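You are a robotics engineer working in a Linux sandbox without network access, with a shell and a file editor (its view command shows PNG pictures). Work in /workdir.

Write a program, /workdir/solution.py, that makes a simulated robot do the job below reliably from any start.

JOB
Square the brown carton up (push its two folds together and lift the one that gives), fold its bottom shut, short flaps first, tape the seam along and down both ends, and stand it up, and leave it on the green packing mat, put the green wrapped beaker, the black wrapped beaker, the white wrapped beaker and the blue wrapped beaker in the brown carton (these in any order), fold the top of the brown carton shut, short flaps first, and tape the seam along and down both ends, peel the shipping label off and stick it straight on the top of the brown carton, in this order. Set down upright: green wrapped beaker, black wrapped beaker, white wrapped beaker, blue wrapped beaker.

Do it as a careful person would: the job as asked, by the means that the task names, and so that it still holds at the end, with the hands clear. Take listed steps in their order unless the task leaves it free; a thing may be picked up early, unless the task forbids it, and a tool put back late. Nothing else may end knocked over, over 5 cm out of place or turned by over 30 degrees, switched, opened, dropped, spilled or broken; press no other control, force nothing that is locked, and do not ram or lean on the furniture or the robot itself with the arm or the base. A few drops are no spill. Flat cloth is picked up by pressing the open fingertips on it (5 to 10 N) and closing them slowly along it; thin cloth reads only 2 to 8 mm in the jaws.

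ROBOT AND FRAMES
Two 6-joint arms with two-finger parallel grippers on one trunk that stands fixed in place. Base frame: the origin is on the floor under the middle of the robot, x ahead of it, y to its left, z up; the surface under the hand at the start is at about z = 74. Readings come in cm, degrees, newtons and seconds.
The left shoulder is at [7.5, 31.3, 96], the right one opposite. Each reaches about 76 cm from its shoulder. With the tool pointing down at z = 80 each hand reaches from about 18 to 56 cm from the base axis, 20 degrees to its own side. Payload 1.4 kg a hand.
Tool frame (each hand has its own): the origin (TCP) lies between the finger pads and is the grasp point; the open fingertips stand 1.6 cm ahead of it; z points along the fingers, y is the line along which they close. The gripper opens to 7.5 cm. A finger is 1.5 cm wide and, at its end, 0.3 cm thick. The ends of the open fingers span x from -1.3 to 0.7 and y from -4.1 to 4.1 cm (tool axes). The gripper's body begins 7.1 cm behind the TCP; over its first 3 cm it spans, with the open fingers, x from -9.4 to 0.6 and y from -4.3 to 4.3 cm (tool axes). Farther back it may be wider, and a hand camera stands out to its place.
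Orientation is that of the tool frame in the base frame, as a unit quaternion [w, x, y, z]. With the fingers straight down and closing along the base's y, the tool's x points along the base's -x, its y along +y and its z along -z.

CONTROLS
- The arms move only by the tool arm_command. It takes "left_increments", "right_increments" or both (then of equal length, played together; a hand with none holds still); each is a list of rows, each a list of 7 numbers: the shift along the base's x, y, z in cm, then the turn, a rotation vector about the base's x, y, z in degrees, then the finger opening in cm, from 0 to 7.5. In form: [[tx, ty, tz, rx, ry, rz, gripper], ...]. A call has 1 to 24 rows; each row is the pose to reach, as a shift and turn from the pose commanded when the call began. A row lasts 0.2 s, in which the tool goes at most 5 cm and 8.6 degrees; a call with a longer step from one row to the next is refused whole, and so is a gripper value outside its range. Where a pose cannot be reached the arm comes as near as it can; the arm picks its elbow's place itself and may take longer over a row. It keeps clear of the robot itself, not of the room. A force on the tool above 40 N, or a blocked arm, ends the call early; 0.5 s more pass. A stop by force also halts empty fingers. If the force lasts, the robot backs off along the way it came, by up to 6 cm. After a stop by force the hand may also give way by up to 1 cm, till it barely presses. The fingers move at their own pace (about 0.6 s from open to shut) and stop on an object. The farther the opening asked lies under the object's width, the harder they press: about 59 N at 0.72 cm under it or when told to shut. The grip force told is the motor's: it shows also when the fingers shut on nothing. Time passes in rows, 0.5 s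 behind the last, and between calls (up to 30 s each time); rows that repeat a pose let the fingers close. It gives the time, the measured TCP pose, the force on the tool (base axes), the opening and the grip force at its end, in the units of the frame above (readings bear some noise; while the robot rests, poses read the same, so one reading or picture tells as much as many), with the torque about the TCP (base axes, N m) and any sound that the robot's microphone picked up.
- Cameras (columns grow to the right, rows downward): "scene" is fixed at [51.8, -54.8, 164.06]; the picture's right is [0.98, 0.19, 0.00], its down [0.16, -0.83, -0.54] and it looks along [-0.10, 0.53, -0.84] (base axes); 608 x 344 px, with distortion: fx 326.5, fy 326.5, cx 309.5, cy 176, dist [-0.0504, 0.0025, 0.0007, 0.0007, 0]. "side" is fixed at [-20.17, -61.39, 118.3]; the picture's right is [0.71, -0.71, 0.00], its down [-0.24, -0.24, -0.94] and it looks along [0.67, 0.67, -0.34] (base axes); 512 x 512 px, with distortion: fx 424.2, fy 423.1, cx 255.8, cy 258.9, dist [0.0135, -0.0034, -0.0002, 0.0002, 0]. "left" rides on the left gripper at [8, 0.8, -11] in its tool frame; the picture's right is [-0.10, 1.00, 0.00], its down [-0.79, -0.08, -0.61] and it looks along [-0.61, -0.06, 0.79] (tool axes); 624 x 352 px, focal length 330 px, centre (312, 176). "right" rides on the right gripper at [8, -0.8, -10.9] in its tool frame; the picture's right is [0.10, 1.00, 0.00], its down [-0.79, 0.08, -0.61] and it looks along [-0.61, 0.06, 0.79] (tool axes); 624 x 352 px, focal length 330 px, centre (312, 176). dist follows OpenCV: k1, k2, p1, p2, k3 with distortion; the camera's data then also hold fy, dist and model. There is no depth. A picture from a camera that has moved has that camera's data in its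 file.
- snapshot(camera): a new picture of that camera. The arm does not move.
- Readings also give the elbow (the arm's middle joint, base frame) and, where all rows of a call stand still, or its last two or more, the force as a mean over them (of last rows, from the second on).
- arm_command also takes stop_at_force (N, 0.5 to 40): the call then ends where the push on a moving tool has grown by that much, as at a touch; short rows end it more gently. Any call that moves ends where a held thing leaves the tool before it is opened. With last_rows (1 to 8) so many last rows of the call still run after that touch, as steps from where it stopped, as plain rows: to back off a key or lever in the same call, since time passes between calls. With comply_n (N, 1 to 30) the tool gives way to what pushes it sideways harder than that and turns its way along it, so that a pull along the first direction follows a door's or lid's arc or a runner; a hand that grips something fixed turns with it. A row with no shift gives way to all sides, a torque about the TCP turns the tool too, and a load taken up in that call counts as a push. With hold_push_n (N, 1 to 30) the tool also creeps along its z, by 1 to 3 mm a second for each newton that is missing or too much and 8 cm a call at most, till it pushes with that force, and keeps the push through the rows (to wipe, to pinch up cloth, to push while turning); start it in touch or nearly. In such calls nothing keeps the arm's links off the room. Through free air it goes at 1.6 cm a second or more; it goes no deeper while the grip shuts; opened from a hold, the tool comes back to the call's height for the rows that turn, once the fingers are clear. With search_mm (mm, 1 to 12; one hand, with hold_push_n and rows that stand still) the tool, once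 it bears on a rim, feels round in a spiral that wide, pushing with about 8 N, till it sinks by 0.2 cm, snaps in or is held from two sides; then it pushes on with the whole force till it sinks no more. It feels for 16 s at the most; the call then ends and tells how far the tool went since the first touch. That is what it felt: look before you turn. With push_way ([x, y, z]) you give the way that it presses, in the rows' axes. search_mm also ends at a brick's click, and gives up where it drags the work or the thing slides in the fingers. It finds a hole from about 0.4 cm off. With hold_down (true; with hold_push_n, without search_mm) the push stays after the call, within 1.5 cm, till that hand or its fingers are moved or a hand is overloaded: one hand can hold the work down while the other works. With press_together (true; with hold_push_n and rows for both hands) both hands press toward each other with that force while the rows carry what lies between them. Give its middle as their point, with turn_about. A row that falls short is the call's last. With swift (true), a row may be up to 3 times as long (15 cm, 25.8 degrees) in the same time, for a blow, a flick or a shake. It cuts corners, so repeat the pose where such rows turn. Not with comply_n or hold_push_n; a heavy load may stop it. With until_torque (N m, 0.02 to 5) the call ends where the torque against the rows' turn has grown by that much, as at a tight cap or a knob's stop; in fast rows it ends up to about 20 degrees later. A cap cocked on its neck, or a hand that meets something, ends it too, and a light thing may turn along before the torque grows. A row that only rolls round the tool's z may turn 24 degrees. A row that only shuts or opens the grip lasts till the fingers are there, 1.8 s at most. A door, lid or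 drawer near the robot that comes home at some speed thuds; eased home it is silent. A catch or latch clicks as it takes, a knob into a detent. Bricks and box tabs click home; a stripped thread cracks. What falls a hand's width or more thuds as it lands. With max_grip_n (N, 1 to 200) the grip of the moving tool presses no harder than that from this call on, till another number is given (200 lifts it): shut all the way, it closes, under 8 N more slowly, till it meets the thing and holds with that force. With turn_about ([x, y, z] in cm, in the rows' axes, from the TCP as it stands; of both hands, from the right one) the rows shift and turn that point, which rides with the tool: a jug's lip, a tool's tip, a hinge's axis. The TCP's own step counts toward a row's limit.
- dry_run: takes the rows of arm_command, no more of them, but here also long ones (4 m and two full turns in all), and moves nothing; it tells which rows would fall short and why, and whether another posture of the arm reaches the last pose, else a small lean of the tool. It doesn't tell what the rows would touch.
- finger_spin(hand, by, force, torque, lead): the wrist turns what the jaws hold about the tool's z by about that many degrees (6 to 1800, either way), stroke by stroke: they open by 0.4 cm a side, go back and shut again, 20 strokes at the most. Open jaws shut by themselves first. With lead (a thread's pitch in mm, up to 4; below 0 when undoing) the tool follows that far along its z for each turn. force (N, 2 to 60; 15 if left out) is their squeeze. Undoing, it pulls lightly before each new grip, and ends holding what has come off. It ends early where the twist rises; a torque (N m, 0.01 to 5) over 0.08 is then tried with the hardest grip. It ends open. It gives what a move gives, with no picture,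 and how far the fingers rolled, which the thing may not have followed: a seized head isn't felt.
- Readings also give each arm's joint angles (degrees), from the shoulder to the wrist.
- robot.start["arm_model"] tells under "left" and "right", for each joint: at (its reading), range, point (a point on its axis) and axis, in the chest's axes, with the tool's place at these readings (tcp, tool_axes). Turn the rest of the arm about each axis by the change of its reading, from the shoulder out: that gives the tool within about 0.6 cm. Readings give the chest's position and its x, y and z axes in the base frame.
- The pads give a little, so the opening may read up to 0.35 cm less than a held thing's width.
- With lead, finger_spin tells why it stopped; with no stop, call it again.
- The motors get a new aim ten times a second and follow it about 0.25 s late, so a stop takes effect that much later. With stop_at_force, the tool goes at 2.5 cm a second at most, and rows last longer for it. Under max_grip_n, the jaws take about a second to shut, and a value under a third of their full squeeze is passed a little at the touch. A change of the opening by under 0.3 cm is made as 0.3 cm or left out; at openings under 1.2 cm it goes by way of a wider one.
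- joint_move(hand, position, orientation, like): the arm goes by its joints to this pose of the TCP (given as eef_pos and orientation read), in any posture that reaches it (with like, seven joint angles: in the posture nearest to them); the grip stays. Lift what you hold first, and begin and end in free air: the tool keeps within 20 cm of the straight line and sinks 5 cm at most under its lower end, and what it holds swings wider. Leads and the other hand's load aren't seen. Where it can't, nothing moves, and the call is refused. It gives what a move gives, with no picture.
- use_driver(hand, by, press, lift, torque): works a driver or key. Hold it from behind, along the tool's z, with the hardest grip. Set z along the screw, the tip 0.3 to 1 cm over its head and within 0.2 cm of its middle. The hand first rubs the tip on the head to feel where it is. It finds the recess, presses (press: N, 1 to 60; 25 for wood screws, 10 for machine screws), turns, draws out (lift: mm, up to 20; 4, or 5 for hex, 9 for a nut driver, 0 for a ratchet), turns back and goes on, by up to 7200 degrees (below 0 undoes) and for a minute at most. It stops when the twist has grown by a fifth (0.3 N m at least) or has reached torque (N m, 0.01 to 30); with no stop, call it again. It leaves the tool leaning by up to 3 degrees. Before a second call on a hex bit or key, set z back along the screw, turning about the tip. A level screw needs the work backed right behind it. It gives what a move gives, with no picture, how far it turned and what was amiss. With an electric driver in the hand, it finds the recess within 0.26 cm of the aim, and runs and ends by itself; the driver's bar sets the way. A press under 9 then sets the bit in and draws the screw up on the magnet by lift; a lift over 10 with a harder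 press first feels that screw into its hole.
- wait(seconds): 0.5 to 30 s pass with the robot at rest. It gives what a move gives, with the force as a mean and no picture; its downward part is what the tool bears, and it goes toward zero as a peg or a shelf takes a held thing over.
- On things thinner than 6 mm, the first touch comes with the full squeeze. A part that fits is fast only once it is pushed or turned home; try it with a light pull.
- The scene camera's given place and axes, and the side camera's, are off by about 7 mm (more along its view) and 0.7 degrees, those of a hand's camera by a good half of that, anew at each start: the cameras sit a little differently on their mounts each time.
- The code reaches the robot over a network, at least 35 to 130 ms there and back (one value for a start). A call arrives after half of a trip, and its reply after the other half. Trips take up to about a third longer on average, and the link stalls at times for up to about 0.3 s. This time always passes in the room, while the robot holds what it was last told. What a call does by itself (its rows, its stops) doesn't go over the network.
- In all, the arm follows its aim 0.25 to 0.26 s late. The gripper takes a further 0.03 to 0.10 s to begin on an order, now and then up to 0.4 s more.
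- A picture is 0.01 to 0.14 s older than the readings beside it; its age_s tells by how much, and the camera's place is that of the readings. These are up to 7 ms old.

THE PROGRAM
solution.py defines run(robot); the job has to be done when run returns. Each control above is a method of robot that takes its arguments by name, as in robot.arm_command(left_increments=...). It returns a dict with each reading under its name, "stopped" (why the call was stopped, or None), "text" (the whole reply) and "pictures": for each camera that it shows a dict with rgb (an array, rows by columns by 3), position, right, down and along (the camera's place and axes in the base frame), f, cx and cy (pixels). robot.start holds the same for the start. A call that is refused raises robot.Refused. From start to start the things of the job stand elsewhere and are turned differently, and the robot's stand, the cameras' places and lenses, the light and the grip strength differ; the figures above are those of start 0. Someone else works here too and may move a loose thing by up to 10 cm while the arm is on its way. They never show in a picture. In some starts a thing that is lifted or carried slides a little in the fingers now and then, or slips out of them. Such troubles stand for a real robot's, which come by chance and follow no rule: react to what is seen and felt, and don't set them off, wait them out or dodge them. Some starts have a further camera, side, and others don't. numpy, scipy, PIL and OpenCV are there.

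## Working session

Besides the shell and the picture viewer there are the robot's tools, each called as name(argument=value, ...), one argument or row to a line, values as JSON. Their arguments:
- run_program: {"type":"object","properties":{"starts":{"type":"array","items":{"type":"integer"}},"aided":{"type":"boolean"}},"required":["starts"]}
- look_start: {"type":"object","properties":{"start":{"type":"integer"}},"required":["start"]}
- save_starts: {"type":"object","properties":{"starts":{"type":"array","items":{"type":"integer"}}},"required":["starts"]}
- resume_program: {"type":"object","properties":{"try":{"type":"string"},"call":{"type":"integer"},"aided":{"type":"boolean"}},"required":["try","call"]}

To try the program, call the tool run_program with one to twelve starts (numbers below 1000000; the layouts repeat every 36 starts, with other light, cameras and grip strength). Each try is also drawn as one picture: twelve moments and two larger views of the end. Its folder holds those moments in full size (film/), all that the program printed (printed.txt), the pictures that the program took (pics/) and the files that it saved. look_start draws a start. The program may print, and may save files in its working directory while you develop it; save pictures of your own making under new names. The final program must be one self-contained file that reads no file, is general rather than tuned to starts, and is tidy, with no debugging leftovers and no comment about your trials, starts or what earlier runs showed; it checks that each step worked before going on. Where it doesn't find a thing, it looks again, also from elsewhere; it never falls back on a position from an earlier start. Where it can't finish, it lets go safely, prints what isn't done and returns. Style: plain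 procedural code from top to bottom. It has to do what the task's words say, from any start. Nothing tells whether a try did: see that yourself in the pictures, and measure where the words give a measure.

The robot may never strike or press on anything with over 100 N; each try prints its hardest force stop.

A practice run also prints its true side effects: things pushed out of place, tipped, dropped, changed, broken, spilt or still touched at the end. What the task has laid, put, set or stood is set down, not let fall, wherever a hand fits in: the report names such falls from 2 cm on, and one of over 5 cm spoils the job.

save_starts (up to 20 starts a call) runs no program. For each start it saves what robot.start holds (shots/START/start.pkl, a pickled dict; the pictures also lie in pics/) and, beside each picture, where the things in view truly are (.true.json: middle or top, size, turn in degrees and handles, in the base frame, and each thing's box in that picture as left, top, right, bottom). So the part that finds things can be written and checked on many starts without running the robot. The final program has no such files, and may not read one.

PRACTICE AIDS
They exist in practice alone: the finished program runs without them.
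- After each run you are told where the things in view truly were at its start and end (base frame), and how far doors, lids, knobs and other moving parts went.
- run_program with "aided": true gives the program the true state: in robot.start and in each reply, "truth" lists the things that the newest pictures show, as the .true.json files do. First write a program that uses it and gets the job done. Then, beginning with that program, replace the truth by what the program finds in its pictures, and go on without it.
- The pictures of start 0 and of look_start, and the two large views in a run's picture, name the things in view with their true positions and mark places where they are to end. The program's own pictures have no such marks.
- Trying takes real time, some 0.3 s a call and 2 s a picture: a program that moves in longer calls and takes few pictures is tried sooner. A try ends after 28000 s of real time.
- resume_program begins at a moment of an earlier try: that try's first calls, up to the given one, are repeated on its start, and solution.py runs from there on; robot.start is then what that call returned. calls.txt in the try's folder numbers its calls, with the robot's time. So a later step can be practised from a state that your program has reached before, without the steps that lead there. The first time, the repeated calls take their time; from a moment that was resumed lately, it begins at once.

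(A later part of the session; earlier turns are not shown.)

```bash
cd /workdir && wc -l src/*.py exp/dev.py
```

```text
  173 src/calib.py
    8 src/const.py
  125 src/flaps.py
   89 src/kin.py
  219 src/move.py
   93 src/see.py
  110 src/steps.py
   56 src/tape.py
  134 exp/dev.py
 1007 total
```

```bash
cd /workdir && cat src/kin.py src/const.py src/move.py
```

```text
import numpy as np
import cv2
from scipy.spatial.transform import Rotation as Rot
from scipy.optimize import least_squares

np.set_printoptions(precision=2, suppress=True, linewidth=170)
EX, EY, EZ = np.eye(3)
SIDE = {"left": 1.0, "right": -1.0}
LIMITS = np.array([[-148, 173], [-88, 118], [2, 175], [-88, 88], [2, 178], [-118, 118]], float)


def vec(*a):
    return np.array(a, float)


def unit(v):
    return np.asarray(v, float) / np.linalg.norm(v)


def rot(axis, deg):
    return from_rotvec(unit(axis) * deg)


def rotvec(R):
    return np.degrees(Rot.from_matrix(R).as_rotvec())


def from_rotvec(v):
    return cv2.Rodrigues(np.radians(np.asarray(v, float)))[0]


def from_quat(q):
    return Rot.from_quat([q[1], q[2], q[3], q[0]]).as_matrix()


def to_quat(R):
    q = Rot.from_matrix(R).as_quat()
    return [float(q[3]), float(q[0]), float(q[1]), float(q[2])]


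def frame(z, x):
    """Tool axes with the fingers along z and the camera's side as near to x as can be."""
    z = unit(z)
    x = unit(np.asarray(x, float) - z * np.dot(x, z))
    return np.column_stack([x, np.cross(z, x), z])


def wrap(deg):
    return (deg + 180.0) % 360.0 - 180.0


def forward(hand, q):
    """TCP, tool axes, and the points and axes of the six joints, at joint angles q."""
    s = SIDE[hand]
    pts = np.array([[6, 30 * s, 91.9], [8, 30 * s, 96], [8, 30 * s, 122.4], [2, 30 * s, 146.9], [2, 30 * s, 154.3], [2, 30 * s, 154.3]])
    axes = np.array([[0, 0, -s], [0, 1, 0], [0, 1, 0], [0, 1, 0], [-s, 0, 0], [0, 1, 0]], float)
    R, t = np.eye(3), np.zeros(3)
    P, A = [], []
    for p, a, angle in zip(pts, axes, q):
        P.append(R @ p + t)
        A.append(R @ a)
        turn = from_rotvec(a * angle)
        t = t + R @ (p - turn @ p)
        R = R @ turn
    tool = np.array([[1, 0, 0], [0, 0, -s], [0, s, 0]], float)
    return R @ vec(6.4, 13.37 * s, 154.3) + t, R @ tool, np.array(P), np.array(A)


def inverse(hand, p, R):
    """Joint angles that reach a pose, and the degrees left to the nearest joint limit (below 0: out of reach)."""
    s = SIDE[hand]
    w = p - 4.4 * R[:, 0] - 16.63 * R[:, 2] - vec(6, 30 * s, 96)
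    az = np.arctan2(w[1], w[0])
    out, normal = vec(np.cos(az), np.sin(az), 0), vec(-np.sin(az), np.cos(az), 0)
    z = R[:, 2]
    q5 = np.degrees(np.arccos(np.clip(-s * np.dot(z, normal), -1, 1)))
    pitch = np.arctan2(np.dot(z, out), z[2])
    a, b = np.dot(w, out) - 2 - 7.4 * np.sin(pitch), w[2] - 7.4 * np.cos(pitch)
    upper, fore, kink = 26.4, np.hypot(6, 24.5), np.arctan2(6, 24.5)
    c = (a * a + b * b - upper ** 2 - fore ** 2) / (2 * upper * fore)
    bend = np.arccos(np.clip(c, -1, 1))
    q2 = np.arctan2(a, b) - np.arctan2(fore * np.sin(bend), upper + fore * np.cos(bend))
    q3 = bend + kink
    q4 = wrap(np.degrees(pitch - q2 - q3))
    x0 = out * np.cos(pitch) - EZ * np.sin(pitch)
    q6 = -s * np.degrees(np.arctan2(np.dot(np.cross(x0, R[:, 0]), z), np.dot(x0, R[:, 0])))
    q = vec(-s * np.degrees(az), np.degrees(q2), np.degrees(q3), q4, q5, q6)
    room = min(np.min(q - LIMITS[:, 0]), np.min(LIMITS[:, 1] - q), np.degrees(bend) - 12 - 100 * max(0.0, c - 1))
    return q, room


# ---------------------------------------------------------------- sizes of the things (cm)

TABLE_Z = 74.0
MAT_Z = 74.2
MAT_HALF = vec(15.0, 21.5, 0)
FINGER = [(0.7, 0, 1.6), (0.7, 0.35, 1.6), (-1.3, 0, 1.6), (-1.3, 0.35, 1.6), (1.2, 0, -6.5), (1.2, 2.8, -6.5), (-8.5, 0, -6.5), (-8.5, 1.0, -6.5)]


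# ---------------------------------------------------------------- moving the arms

S = {}
LINK_MASS = (1.47, 0.98, 0.47, 0.4, 0.7)
FLEX = vec(0, 0.05, 0.04, 0.25, 0.1, 0)
PLAY = vec(0, 0, 0, 0.07, 0.18, 0)
STIFFNESS = vec(80, 80, 80, 10, 10, 10)
FRICTION = vec(0.15, 0.46, 0.44, 0.33, 0.3, 0.25)
TIP = vec(0.3, 0, 1.6)
HOME = vec(-25, -5, 100, 65, 90, 0)


class Failed(Exception):
    """A step that could not be done."""


def begin(robot):
    S["robot"], S["now"] = robot, robot.start
    S["offset"] = {h: np.zeros(6) for h in SIDE}
    S["shift"] = {h: np.zeros(3) for h in SIDE}
    S["mount"] = {h: np.zeros(6) for h in SIDE}
    S["grip"] = {h: 7.5 for h in SIDE}
    for key in ("sent", "goal", "push", "drag"):
        S[key] = {}
    for hand in SIDE:
        take_stock(hand)


def take_stock(hand):
    """Goes on from where the arm is, as the robot does after a stop."""
    S["sent"][hand], S["goal"][hand] = joints(hand), joints(hand)
    S["push"][hand], S["drag"][hand] = np.zeros(6), np.zeros(6)


def joints(hand):
    return np.delete(np.array(S["now"][hand + "_joint angles"], float), 2)


def width(hand):
    return float(S["now"][hand + "_width"])


def sag(hand, q):
    """How far the gears give under the arm's weight, in degrees, beyond what the motors read."""
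    p, R, P, A = forward(hand, q)
    at = np.array([(P[1] + P[2]) / 2, (P[2] + P[3]) / 2, (P[3] + P[4]) / 2, P[4] + 2 * R[:, 2], P[4] + 8 * R[:, 2]])
    torque = np.zeros(6)
    for j in range(1, 6):
        arm = (np.array(LINK_MASS)[j - 1:, None] * (at[j - 1:] - P[j])).sum(0) / 100
        torque[j] = 9.81 * (A[j][1] * arm[0] - A[j][0] * arm[1])
    return FLEX * torque + PLAY * np.tanh(torque / 0.1)


def true_pose(hand, q):
    p, R = forward(hand, q + S["offset"][hand] + sag(hand, q))[:2]
    return p + S["shift"][hand], R


def pose(hand):
    """Where the tool is."""
    return true_pose(hand, joints(hand))


def aim(hand):
    """Where the tool was last told to be."""
    return true_pose(hand, S["goal"][hand])


def tip(hand, spot=TIP):
    p, R = pose(hand)
    return p + R @ spot


def tip_at(point, R, force=(0, 0, 0), spot=TIP, opening=None):
    """The waypoint that has a spot of the hand, the shut fingertips unless told otherwise, at a point, pushing with a force."""
    return point - R @ spot, R, np.append(force, np.cross(R @ spot, force) / 100), opening


def bearing(hand, spot=TIP):
    """The force with which a spot of the hand pushes, from how far the joints' springs are wound up."""
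    p, R, P, A = forward(hand, joints(hand))
    wound = np.radians(S["sent"][hand] - FRICTION * S["drag"][hand] - joints(hand)) * STIFFNESS
    weight = 1 / (FRICTION * STIFFNESS)
    return np.linalg.lstsq(np.cross(A, p + R @ spot - P) / 100 * weight[:, None], wound * weight, rcond=None)[0]


def solve(hand, p, R):
    """Motor angles for a true pose, and the room left to the joints' ends."""
    q, room = inverse(hand, p - S["shift"][hand], R)
    q = q - S["offset"][hand]
    q = q - sag(hand, q)
    return q, min(room, np.min(q - LIMITS[:, 0]), np.min(LIMITS[:, 1] - q))


def within_limits(q):
    return np.clip(q, LIMITS[:, 0] + vec(1, 1, 22, 1, 1, 1), LIMITS[:, 1] - 1)


def reach(hand, p, R):
    """Joint angles for a pose. Where that is out of reach, the hand leans as little as it takes to bring its fingertips there."""
    q, room = solve(hand, p, R)
    if room < 2 or q[2] < 36:
        def miss(x):
            at, axes = true_pose(hand, x)
            return np.append(at + axes @ TIP - p - R @ TIP, 0.03 * rotvec(axes @ R.T))
        low, high = within_limits(LIMITS[:, 0]) + vec(1, 1, 12, 1, 1, 1), within_limits(LIMITS[:, 1]) - 1
        fit = least_squares(miss, np.clip(q, low + 0.1, high - 0.1), bounds=(low, high), x_scale=10, max_nfev=20, xtol=1e-4)
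        if np.linalg.norm(fit.fun[:3]) > 1 or np.linalg.norm(fit.fun[3:]) > 0.03 * 45:
            raise Failed("a pose is out of the %s arm's reach" % hand)
        q = fit.x
    return q


def play(tracks, **options):
    """Runs rows of (joint angles, push, opening) on one arm or both. Returns False if a call was stopped or fell short.

    The joints are springs with friction, so each is sent beyond its goal by what the push and the friction take.
    Every call eases in and out, or the arm would go on swinging."""
    count = max(len(t) for t in tracks.values())
    knots = {}
    for h, t in tracks.items():
        knots[h] = [np.append(S["sent"][h], t[0][2])]
        for q, push, grip in list(t) + [t[-1]] * (count - len(t)):
            p, _, P, A = forward(h, q)
            lead = np.degrees((np.cross(p - P, push[:3]) / 100 + push[3:]) * A).sum(1) / STIFFNESS
            before = knots[h][-1][:6] - FRICTION * S["drag"][h]
            S["drag"][h] = np.clip(S["drag"][h] + (q + lead - before) / 0.2, -1, 1)
            knots[h].append(np.append(within_limits(q + lead + FRICTION * S["drag"][h]), grip))
        S["goal"][h], S["push"][h], S["grip"][h] = t[-1]
    rows = {h: [] for h in tracks}
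    for k in range(count):
        parts = 1
        while any(too_long(h, np.linspace(knots[h][k], knots[h][k + 1], parts + 1)) for h in tracks):
            parts += 1
        for h in tracks:
            rows[h] += list(np.linspace(knots[h][k], knots[h][k + 1], parts + 1)[1:])
    total = len(next(iter(rows.values())))
    for part in np.array_split(np.arange(total), -(-total // 22)):
        args = {}
        for h in rows:
            p0, R0 = forward(h, S["sent"][h])[:2]
            track = np.array([rows[h][k] for k in (*part, part[-1], part[-1])])
            eased = np.vstack([S["sent"][h], S["sent"][h], track[:, :6]])
            steps = [(*forward(h, q)[:2], grip) for q, grip in zip((eased[:-2] + eased[1:-1] + eased[2:]) / 3, track[:, 6])]
            args[h + "_increments"] = [[float(v) for v in (*(p - p0), *rotvec(R @ R0.T), np.clip(grip, 0, 7.5))] for p, R, grip in steps]
            S["sent"][h] = track[-1, :6]
        S["now"] = S["robot"].arm_command(**args, **options)
        if S["now"]["stopped"] or "out of reach" in S["now"]["text"]:
            for h in rows:
                take_stock(h)
            return False
    return True


def too_long(hand, track):
    poses = [forward(hand, q[:6])[:2] for q in track]
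    return np.abs(track[1, :3] - track[0, :3]).max() > 4.5 or any(np.linalg.norm(b[0] - a[0]) > 4.5 or np.linalg.norm(rotvec(b[1] @ a[1].T)) > 8.0 for a, b in zip(poses, poses[1:]))


def follow(step=3.0, turn=7.0, grips=None, rest=0, options=None, **paths):
    """Takes one tool or both through waypoints (place, axes[, force[, opening]]) at so many cm and degrees a row."""
    S["grip"].update(grips or {})
    last = {h: (*aim(h), S["push"][h], S["grip"][h]) for h in paths}
    tracks = {h: [] for h in paths}
    for k in range(max(len(path) for path in paths.values())):
        goals = {}
        for h, path in paths.items():
            p, R, push, grip = (*path[min(k, len(path) - 1)], None, None)[:4]
            goals[h] = (np.asarray(p, float), R, np.append([] if push is None else push, np.zeros(6))[:6], last[h][3] if grip is None else grip)
        spins = {h: rotvec(goals[h][1] @ last[h][1].T) for h in paths}
        count = max(max(np.linalg.norm(goals[h][0] - last[h][0]) / step, np.linalg.norm(spins[h]) / turn,
                        np.linalg.norm((goals[h][2] - last[h][2])[:3]) / 3, 1) for h in paths)
        for t in np.linspace(0, 1, int(np.ceil(count - 0.01)) + 1)[1:]:
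            for h in paths:
                p, push, grip = (last[h][i] + (goals[h][i] - last[h][i]) * t for i in (0, 2, 3))
                tracks[h].append((reach(h, p, from_rotvec(spins[h] * t) @ last[h][1]), push, grip))
        last = goals
    return play({h: t + t[-1:] * rest for h, t in tracks.items()}, **(options or {}))


def go(hand, *path, grip=None, **how):
    return follow(grips=None if grip is None else {hand: grip}, **{hand: path}, **how)


def moved(hand, d):
    """The waypoint that lies so far from where the tool was last told to be."""
    p, R = aim(hand)
    return p + d, R


def swing(grips=None, **goals):
    """Goes to a pose, or to joint angles, by the joints, through free air."""
    S["grip"].update(grips or {})
    return play({h: [(g if len(g) == 6 else reach(h, *g[:2]), np.zeros(6), S["grip"][h])] for h, g in goals.items()})


def set_grip(force=None, **grips):
    return play({h: [(S["goal"][h], S["push"][h], grip)] * 2 for h, grip in grips.items()}, **({"max_grip_n": force} if force else {}))


def pause(seconds):
    S["now"] = S["robot"].wait(seconds=seconds)


def hand_axes(heading, forward_lean=0.0, side_lean=0.0):
    """Tool axes: fingers down with the camera behind them, leant to the left and forward, then turned to a heading."""
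    return rot(EZ, heading) @ rot(EY, -forward_lean) @ rot(EX, side_lean) @ frame(-EZ, -EX)


def spare(hand, *waypoints):
    """The least room that the joints have at these waypoints, counting a stretched or folded elbow as a limit."""
    return min(min(room, q[2] - 36, 160 - q[2]) for q, room in (solve(hand, *w[:2]) for w in waypoints))


def best_lean(hand, path, wanted=0.0, leans=range(-20, 71, 5)):
    """The lean, as near to the wanted one as may be, with which the waypoints path(lean) are in easy reach."""
    return max(leans, key=lambda lean: min(spare(hand, *path(lean)), 12) - abs(lean - wanted) / 8)
```

```bash
cd /workdir && cat src/steps.py src/flaps.py src/tape.py
```

```text
# ---------------------------------------------------------------- squaring and turning the carton

def heading_of(u):
    """The heading of hands that face a carton whose length runs along u, from left to right."""
    return float(np.degrees(np.arctan2(u[1], u[0]))) + 90


def fold_corner(foot, u, angle):
    """The right fold, with the left one at foot and the walls at an angle."""
    a = np.radians(angle)
    return foot + 22.5 * u + 0.35 * EZ + 15.3 * (u * np.cos(a) + EZ * np.sin(a))


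def push_folds(middle, u, lean=3.0, force=24.0):
    """Pushes the folds of the flat carton together and lifts the right one. Returns where the left one is braced, or None if it did not give.

    The right fingers overhang the fold, so that they bear on the upper layer alone."""
    heading = heading_of(u)
    left, right = hand_axes(heading, 15, -22), hand_axes(heading, 15, lean)
    foot, far = middle - 20.0 * u, middle + 21.0 * u
    swing(left=tip_at(foot + 16 * EZ, left), right=tip_at(far + 16 * EZ, right), grips={"left": 0, "right": 0})
    follow(left=[tip_at(foot + EZ, left), tip_at(foot, left, -5 * EZ)], right=[tip_at(far + EZ, right), tip_at(far, right, -5 * EZ)], step=2, rest=1)
    foot, far = tip("left"), tip("right")
    far = foot + 37.3 * u + (far[2] + 0.55 - foot[2]) * EZ
    go("right", tip_at(far + 3.5 * u + 0.3 * EZ, right), tip_at(far + 2.5 * u, right), tip_at(far, right), step=0.8)
    ramp = ((10, 0), (10, 1.5), (force, 1.5), (force, 1.5), (force, 1.5), (force, 3))
    follow(left=[tip_at(foot, left, f * u - 6 * EZ) for f, _ in ramp], right=[tip_at(far + up * EZ, right, -f * u) for f, up in ramp], step=0.5)

    def bend(*arc):
        follow(left=[tip_at(foot, hand_axes(heading, 15, -max(22, a - 62)), f * u - 5 * EZ) for a, f in arc],
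               right=[tip_at(fold_corner(foot, u, a) + 0.2 * u - min(2.5, 0.6 + a / 30) * EZ, hand_axes(heading, 15, min(11, lean + (a - 10) / 4)), -f * u) for a, f in arc], step=1)

    bend((20, 18), (30, 13), (45, 9))
    span = np.linalg.norm(tip("left") - tip("right"))
    print("span %.1f th %.1f" % (span, rw()))
    if not 32 < span < 35.6:
        follow(left=[tip_at(foot, left, 6 * u - 5 * EZ), tip_at(foot, left)], right=[tip_at(far + 0.3 * EZ, right, -6 * u), tip_at(far + 0.5 * u + 0.3 * EZ, right)], step=1)
        follow(left=[moved("left", 10 * EZ)], right=[moved("right", 2 * u + 10 * EZ)])
        return None
    bend((60, 6), (75, 4), (90, 3))
    go("right", *[tip_at(fold_corner(foot, u, a) + out * u - 2 * EZ, aim("right")[1]) for a, out in ((70, 0.5), (50, 0.5), (35, 1), (30, 3))], step=1.5)
    go("right", moved("right", 8 * EZ))
    return foot


def over_fold(foot, u, hold):
    """Takes the raised fold between the right hand's fingers and bends the walls well past square, so that they spring back to it."""
    jaws, lean = 7.0, np.radians(22)
    left, right = aim("left")[1], hand_axes(heading_of(u), 15, 22)
    across, along = -u * np.cos(lean) + EZ * np.sin(lean), -u * np.sin(lean) - EZ * np.cos(lean)

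    def astride(angle):
        corner, a = fold_corner(foot, u, angle), np.radians(angle)
        if angle < 70:
            return corner + 2.3 * along + jaws / 2 * across
        return corner - jaws * np.sin(a + lean) / np.sin(a) * u - jaws / 2 * across

    go("right", tip_at(astride(30) + 4 * u + 6 * EZ, right), grip=jaws)
    go("right", tip_at(astride(30) + 3 * u, right), tip_at(astride(30), right), step=1.5)
    arc = ((31, 4, 0), (45, 5, 0), (60, 4, 0), (75, 3, 3), (91, 2, 10))
    follow(left=[tip_at(foot, left, f * u - 5 * EZ) for _, f, _ in arc], right=[tip_at(astride(a), right, -f * u - d * EZ) for a, f, d in arc], step=1)
    go("left", moved("left", -u + 4 * EZ), moved("left", -8 * u + 20 * EZ))
    go("right", *[tip_at(astride(a), right, -f * u - d * EZ) for a, f, d in ((100, 1, 10), (115, 0, 8), (135, 0, 7))], step=1)
    pause(hold)
    go("right", *[tip_at(astride(a) + up * EZ, right) for a, up in ((125, 0), (110, 0.3), (95, 1), (90, 3), (90, 10))], step=1)


def by_its_ends(centre, heading, lean, gap=0.0, squeeze=0.0, down=0.0):
    """Waypoints for both hands, with the shut fingertips at the middles of the carton's end walls."""
    way = rot(EZ, heading) @ -EY
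    return {h: tip_at(centre - s * (11.35 + gap) * way, hand_axes(heading, lean, -s * 36), s * squeeze * way - down * EZ) for h, s in SIDE.items()}


def in_reach(*pairs, room=3):
    return all(solve(h, *w[:2])[1] > room and solve(h, *w[:2])[0][2] < 158 for pair in pairs for h, w in pair.items())


def together(*pairs, **how):
    return follow(**{h: [pair[h] for pair in pairs] for h in SIDE}, **how)


def turn_over(middle, heading, before, after, goal, squeeze=6.0, most=90):
    """Takes the carton between both hands by its end walls and turns its near side to the top.

    before and after are the heights of the grip over the mat; goal is where the grip ends.
    What the wrists lack of a quarter turn, the carton makes up for by rolling over its edge."""
    def on_edge(angle, lift=0.0):
        a = np.radians(angle)
        centre = middle + (goal - middle) * min(1.0, angle / 60)
        return vec(centre[0] - (before * np.cos(a - np.pi / 2) * 0), centre[1], MAT_Z + before * np.cos(a) + after * np.sin(a) + lift)

    def path(first, amount):
        return [by_its_ends(on_edge(a, 1.5), heading * (1 - a / amount), first - a, 0, squeeze) for a in np.linspace(0, amount, 7)]

    first = max(lean for lean in range(40, 72, 2) if lean == 40 or in_reach(by_its_ends(middle, heading, lean), by_its_ends(middle, heading, lean, 2.5)))
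    amount = max(a for a in range(66, most + 1, 2) if a == 66 or in_reach(*path(first, a)[3:]))
    last = first - amount
    print("lean", first, last)
    swing(**by_its_ends(middle + 20 * EZ, heading, 40, 5), grips={"left": 0, "right": 0})
    together(by_its_ends(middle + 8 * EZ, heading, first, 4), by_its_ends(middle, heading, first, 2.5))
    together(by_its_ends(middle, heading, first), by_its_ends(middle, heading, first, 0, squeeze), step=1)
    yield "held"
    together(*path(first, amount), step=1.5, turn=4)
    yield "turned"
    together(by_its_ends(on_edge(amount), 0, last, 0, squeeze), by_its_ends(on_edge(90), 0, last, 0, squeeze, 1.5), step=0.6, rest=2)
    yield "down"
    together(by_its_ends(on_edge(90), 0, last), by_its_ends(on_edge(90), 0, last + 4, 2.5), step=1)
    together(by_its_ends(on_edge(90, 5), 0, last + 24, 4), by_its_ends(on_edge(90, 14), 0, 35, 5))


# ---------------------------------------------------------------- moving the carton and folding its flaps

def at_end(hand, middle, heading, lean, gap=0.0, squeeze=0.0, down=0.0):
    """The waypoint with a hand's shut fingertips at the middle of its end wall."""
    inward = SIDE[hand] * rot(EZ, heading) @ -EY
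    return tip_at(middle - (11.35 + gap) * inward, hand_axes(heading, lean, -SIDE[hand] * 36), squeeze * inward - down * EZ)


def shift_carton(middle, heading, goal, goal_heading, lift=0.8, squeeze=6.0):
    """Takes the carton between both hands by its end walls and sets it down at another place and heading."""
    lean = {h: best_lean(h, lambda a: [at_end(h, c, turn, a, gap) for c, turn in ((middle, heading), (goal, goal_heading)) for gap in (0, 3)], 15) for h in SIDE}
    print(lean)

    def both(t, up=0.0, *how):
        return {h: at_end(h, middle + (goal - middle) * t + up * EZ, heading + (goal_heading - heading) * t, lean[h], *how) for h in SIDE}

    swing(**both(0, 14, 5), grips={"left": 0, "right": 0})
    together(both(0, 5, 4), both(0, 0, 2.5))
    together(both(0), both(0, 0, 0, squeeze), *[both(t, lift, 0, squeeze) for t in np.linspace(0, 1, 5)], both(1, 0, 0, squeeze, 1), both(1), both(1, 0, 2.5), step=1, turn=3)
    together(both(1, 5, 4), both(1, 14, 5))


def flap_pair(top, heading, long):
    """Two opposite flaps, one for each hand, with the roll and the leans (flap up, flap level) that suit each arm."""
    pair = {"top": top - (0 if long else 0.4) * EZ, "heading": heading - 90 * long, "half": 7.67 if long else 11.17, "force": 6.8 if long else 3.8}
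    for h in SIDE:
        roll = 180 if long and heading < 25 else 0
        pair[h] = (roll, *[best_lean(h, lambda a: [pushing({**pair, h: (roll, a, a)}, h, angle, 6.5)], 5) for angle in (0, 90)])
        print(pair[h])
    return pair


def on_flap(pair, hand, angle, radius):
    """A point on the outside of a hand's flap, and the way into the flap."""
    out, a = SIDE[hand] * rot(EZ, pair["heading"]) @ EY, np.radians(angle)
    normal = out * np.cos(a) + EZ * np.sin(a)
    return pair["top"] + pair["half"] * out + radius * (EZ * np.cos(a) - out * np.sin(a)) + 0.2 * normal, -normal


def pushing(pair, hand, angle, radius=5.7, force=0.0, gap=0.0):
    """The waypoint with a hand's shut fingertips on its flap; below radius 0 they are on the wall."""
    p, into = on_flap(pair, hand, angle, radius)
    axes = hand_axes(pair["heading"], np.interp(angle, (0, 90), pair[hand][1:]), -SIDE[hand] * (38 - angle / 7)) @ rot(EZ, pair[hand][0])
    return tip_at(p - gap * into, axes, force * into)


def on_both(pair, left, right, gap=0.0, up=0.0):
    return {h: (w[0] + up * EZ, *w[1:]) for h, w in (("left", pushing(pair, "left", *left, gap=gap)), ("right", pushing(pair, "right", *right, gap=gap)))}


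def fold_flap(pair, hand, first, last, brace):
    """Folds one flap from an angle to another, while the other hand braces the carton at (angle, radius) on the opposite side.

    The arms are softer than the crease, so it goes in short steps, each with the force that the last one showed to be needed."""
    other = "left" if hand == "right" else "right"
    hinge, inward = on_flap(pair, hand, 0, 0)

    def both(angle, force):
        level = force * max(0, np.cos(np.radians(angle)))
        giving = brace[0] + level * (brace[1] > 0)
        return {hand: pushing(pair, hand, angle, 5.7, force), other: pushing(pair, other, giving, brace[1], level / np.cos(np.radians(giving)))}

    def leaning(point):
        return np.degrees(np.arctan2((point - hinge) @ inward, (point - hinge)[2]))

    angle, force = first + 12.0, pair["force"]
    together(both(first, 0), both(first + 6, force / 2), step=0.8)
    for _ in range(16):
        waypoints = both(angle, force)
        together(waypoints, step=0.8)
        push = waypoints[hand][2][:3]
        give = 0.03 * push + ((pose(other)[0] - aim(other)[0]) @ inward + 0.04 * push @ inward) * inward
        ahead = leaning(tip(hand) - give) - leaning(aim(hand)[0] + aim(hand)[1] @ TIP)
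        yield "a%d f%.1f s%.1f" % (angle, force, angle + ahead)
        if angle + ahead > min(last - 8, 72) or FAKE:
            break
        force = np.clip(force - 0.09 * np.clip(ahead, -10, 15) + (0.2 if angle < 25 else -0.2), 2.5, 12)
        angle = np.clip(angle + ahead + 9, 12, last)
    if last > 80:
        together(both(82, force + 1), both(90, force + 1), step=0.8)
        yield "end"


def fold_short_flaps(top, heading, ends):
    """Breaks each short flap over by itself, then bends both in well past level and holds them till the creases have set."""
    pair = flap_pair(top, heading, False)
    swing(**on_both(pair, (0,), (0,), 2.5, 5.5), grips={"left": 0, "right": 0})
    together(on_both(pair, (0, 2.5), (0,), 2.5))
    yield from fold_flap(pair, "right", 0, 58, (0, 2.5))
    together(on_both(pair, (0, 2.5), (28,)), on_both(pair, (0,), (26, 2.5), 0.5), step=1.2)
    yield from fold_flap(pair, "left", 0, 58, (27, 2.5))
    together(on_both(pair, (28,), (27, 2.5)), on_both(pair, (26,), (26,), 0.3),
             *[on_both(pair, (min(a, ends[0]), 5.7, 4), (min(a, ends[1]), 5.7, 4)) for a in range(45, 150, 15)], step=1)
    yield "both"
    pause(30)
    together(*[on_both(pair, (min(a, ends[0]),), (min(a, ends[1]),)) for a in range(135, 55, -15)], on_both(pair, (60,), (60,), 0, 9), step=1.5)
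    yield "free"


def straddling(top, heading, angle, gap=0.0, force=0.0, along=5.0, lean=35):
    """The waypoint for the left hand with a fingertip on each long flap."""
    a = np.radians(angle)
    half = min(3.6, 7.67 - 5.3 * np.sin(a))
    p = top + along * rot(EZ, heading) @ EY + ((7.67 - half) / np.tan(a) + 0.2 / np.sin(a) + gap) * EZ
    return tip_at(p, hand_axes(heading - 90, lean), -force * EZ, vec(0.7, 0, 1.6), 2 * half)


def fold_long_flaps(top, heading):
    """Folds each long flap down once, then takes both under the left hand's open fingers."""
    pair = flap_pair(top, heading, True)
    swing(**on_both(pair, (0,), (0,), 2.5, 5.5), grips={"left": 0, "right": 0})
    together(on_both(pair, (0, 2.5), (0,), 2.5))
    yield from fold_flap(pair, "right", 0, 90, (0, 2.5))
    pause(5)
    together(on_both(pair, (0, 2.5), (70,)), on_both(pair, (0, 4), (45,)), on_both(pair, (0,), (20, 4), 0.5), on_both(pair, (0,), (0, -1.2), 1), step=1.5)
    yield from fold_flap(pair, "left", 0, 90, (0, -1.2))
    pause(5)
    together(on_both(pair, (70,), (0, -1.2)), on_both(pair, (45,), (0, -1.2), 0.5), on_both(pair, (45,), (0, 2), 3, 2), step=1.5)
    yield "free"
    follow(left=[straddling(top, heading, 48, 4, along=1)], right=[moved("right", vec(-2, -8, 8))])
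    yield "above"
    go("left", *[straddling(top, heading, a, 0, f, min(5, a / 10 - 4)) for a, f in ((50, 0), (60, 4), (75, 8), (90, 14))], step=0.8)
    yield "held"


# ---------------------------------------------------------------- the tape gun

ROLLER = vec(14.1, -4.8, 0)
GUN_MASS_AT = vec(2.0, 0, 0)
GUN_WEIGHT = 4.2


def gun_grip(along, lean, backward):
    """The tool's pose in the gun's frame, with the pads on the handle; backward has the camera on the roller's side."""
    return vec(along, -1.65, 0), frame(rot(EY, -lean) @ -EZ, EX if backward else -EX)


def holding(gun, grip, weight=1.0, force=(0, 0, 0)):
    """The waypoint that has the gun at a pose, bearing so much of its weight and pushing with the roller."""
    centre, axes = gun
    load = weight * GUN_WEIGHT * EZ
    torque = np.cross(axes @ (GUN_MASS_AT - grip[0]), load) + np.cross(axes @ (ROLLER - grip[0]), force)
    return centre + axes @ grip[0], axes @ grip[1], np.append(load + force, torque / 100)


def held_gun(grip):
    p, R = pose("right")
    axes = R @ grip[1].T
    return p - axes @ grip[0], axes


def lifted(gun, by):
    return gun[0] + by * EZ, gun[1]


def take_gun(gun, grip):
    p, R, _ = holding(gun, grip)
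    swing(right=(p - 9 * R[:, 2] + 3 * EZ, R), grips={"right": 5.5})
    go("right", (p - 4 * R[:, 2], R), (p, R), step=1.5)
    set_grip(right=0)


def leave_gun(gun, grip):
    go("right", holding(lifted(gun, 0.5), grip), holding(gun, grip, 0), step=0.6)
    set_grip(right=5.5)
    p, R = aim("right")
    go("right", (p - 4 * R[:, 2], R), (p - 9 * R[:, 2] + 3 * EZ, R))


def turn_gun(gun, goal, grip):
    take_gun(gun, grip)
    go("right", holding(lifted(gun, 1.2), grip), holding(lifted(goal, 1.2), grip), step=1.5, turn=5)
    leave_gun(goal, grip)


def upright_gun(roller, way, tilt):
    """The gun's pose with its roller at a point, rolling along a way, the handle ahead by an angle."""
    axes = np.column_stack([-EZ, -way, np.cross(EZ, way)]) @ rot(EZ, tilt)
    return roller - axes @ ROLLER, axes
```

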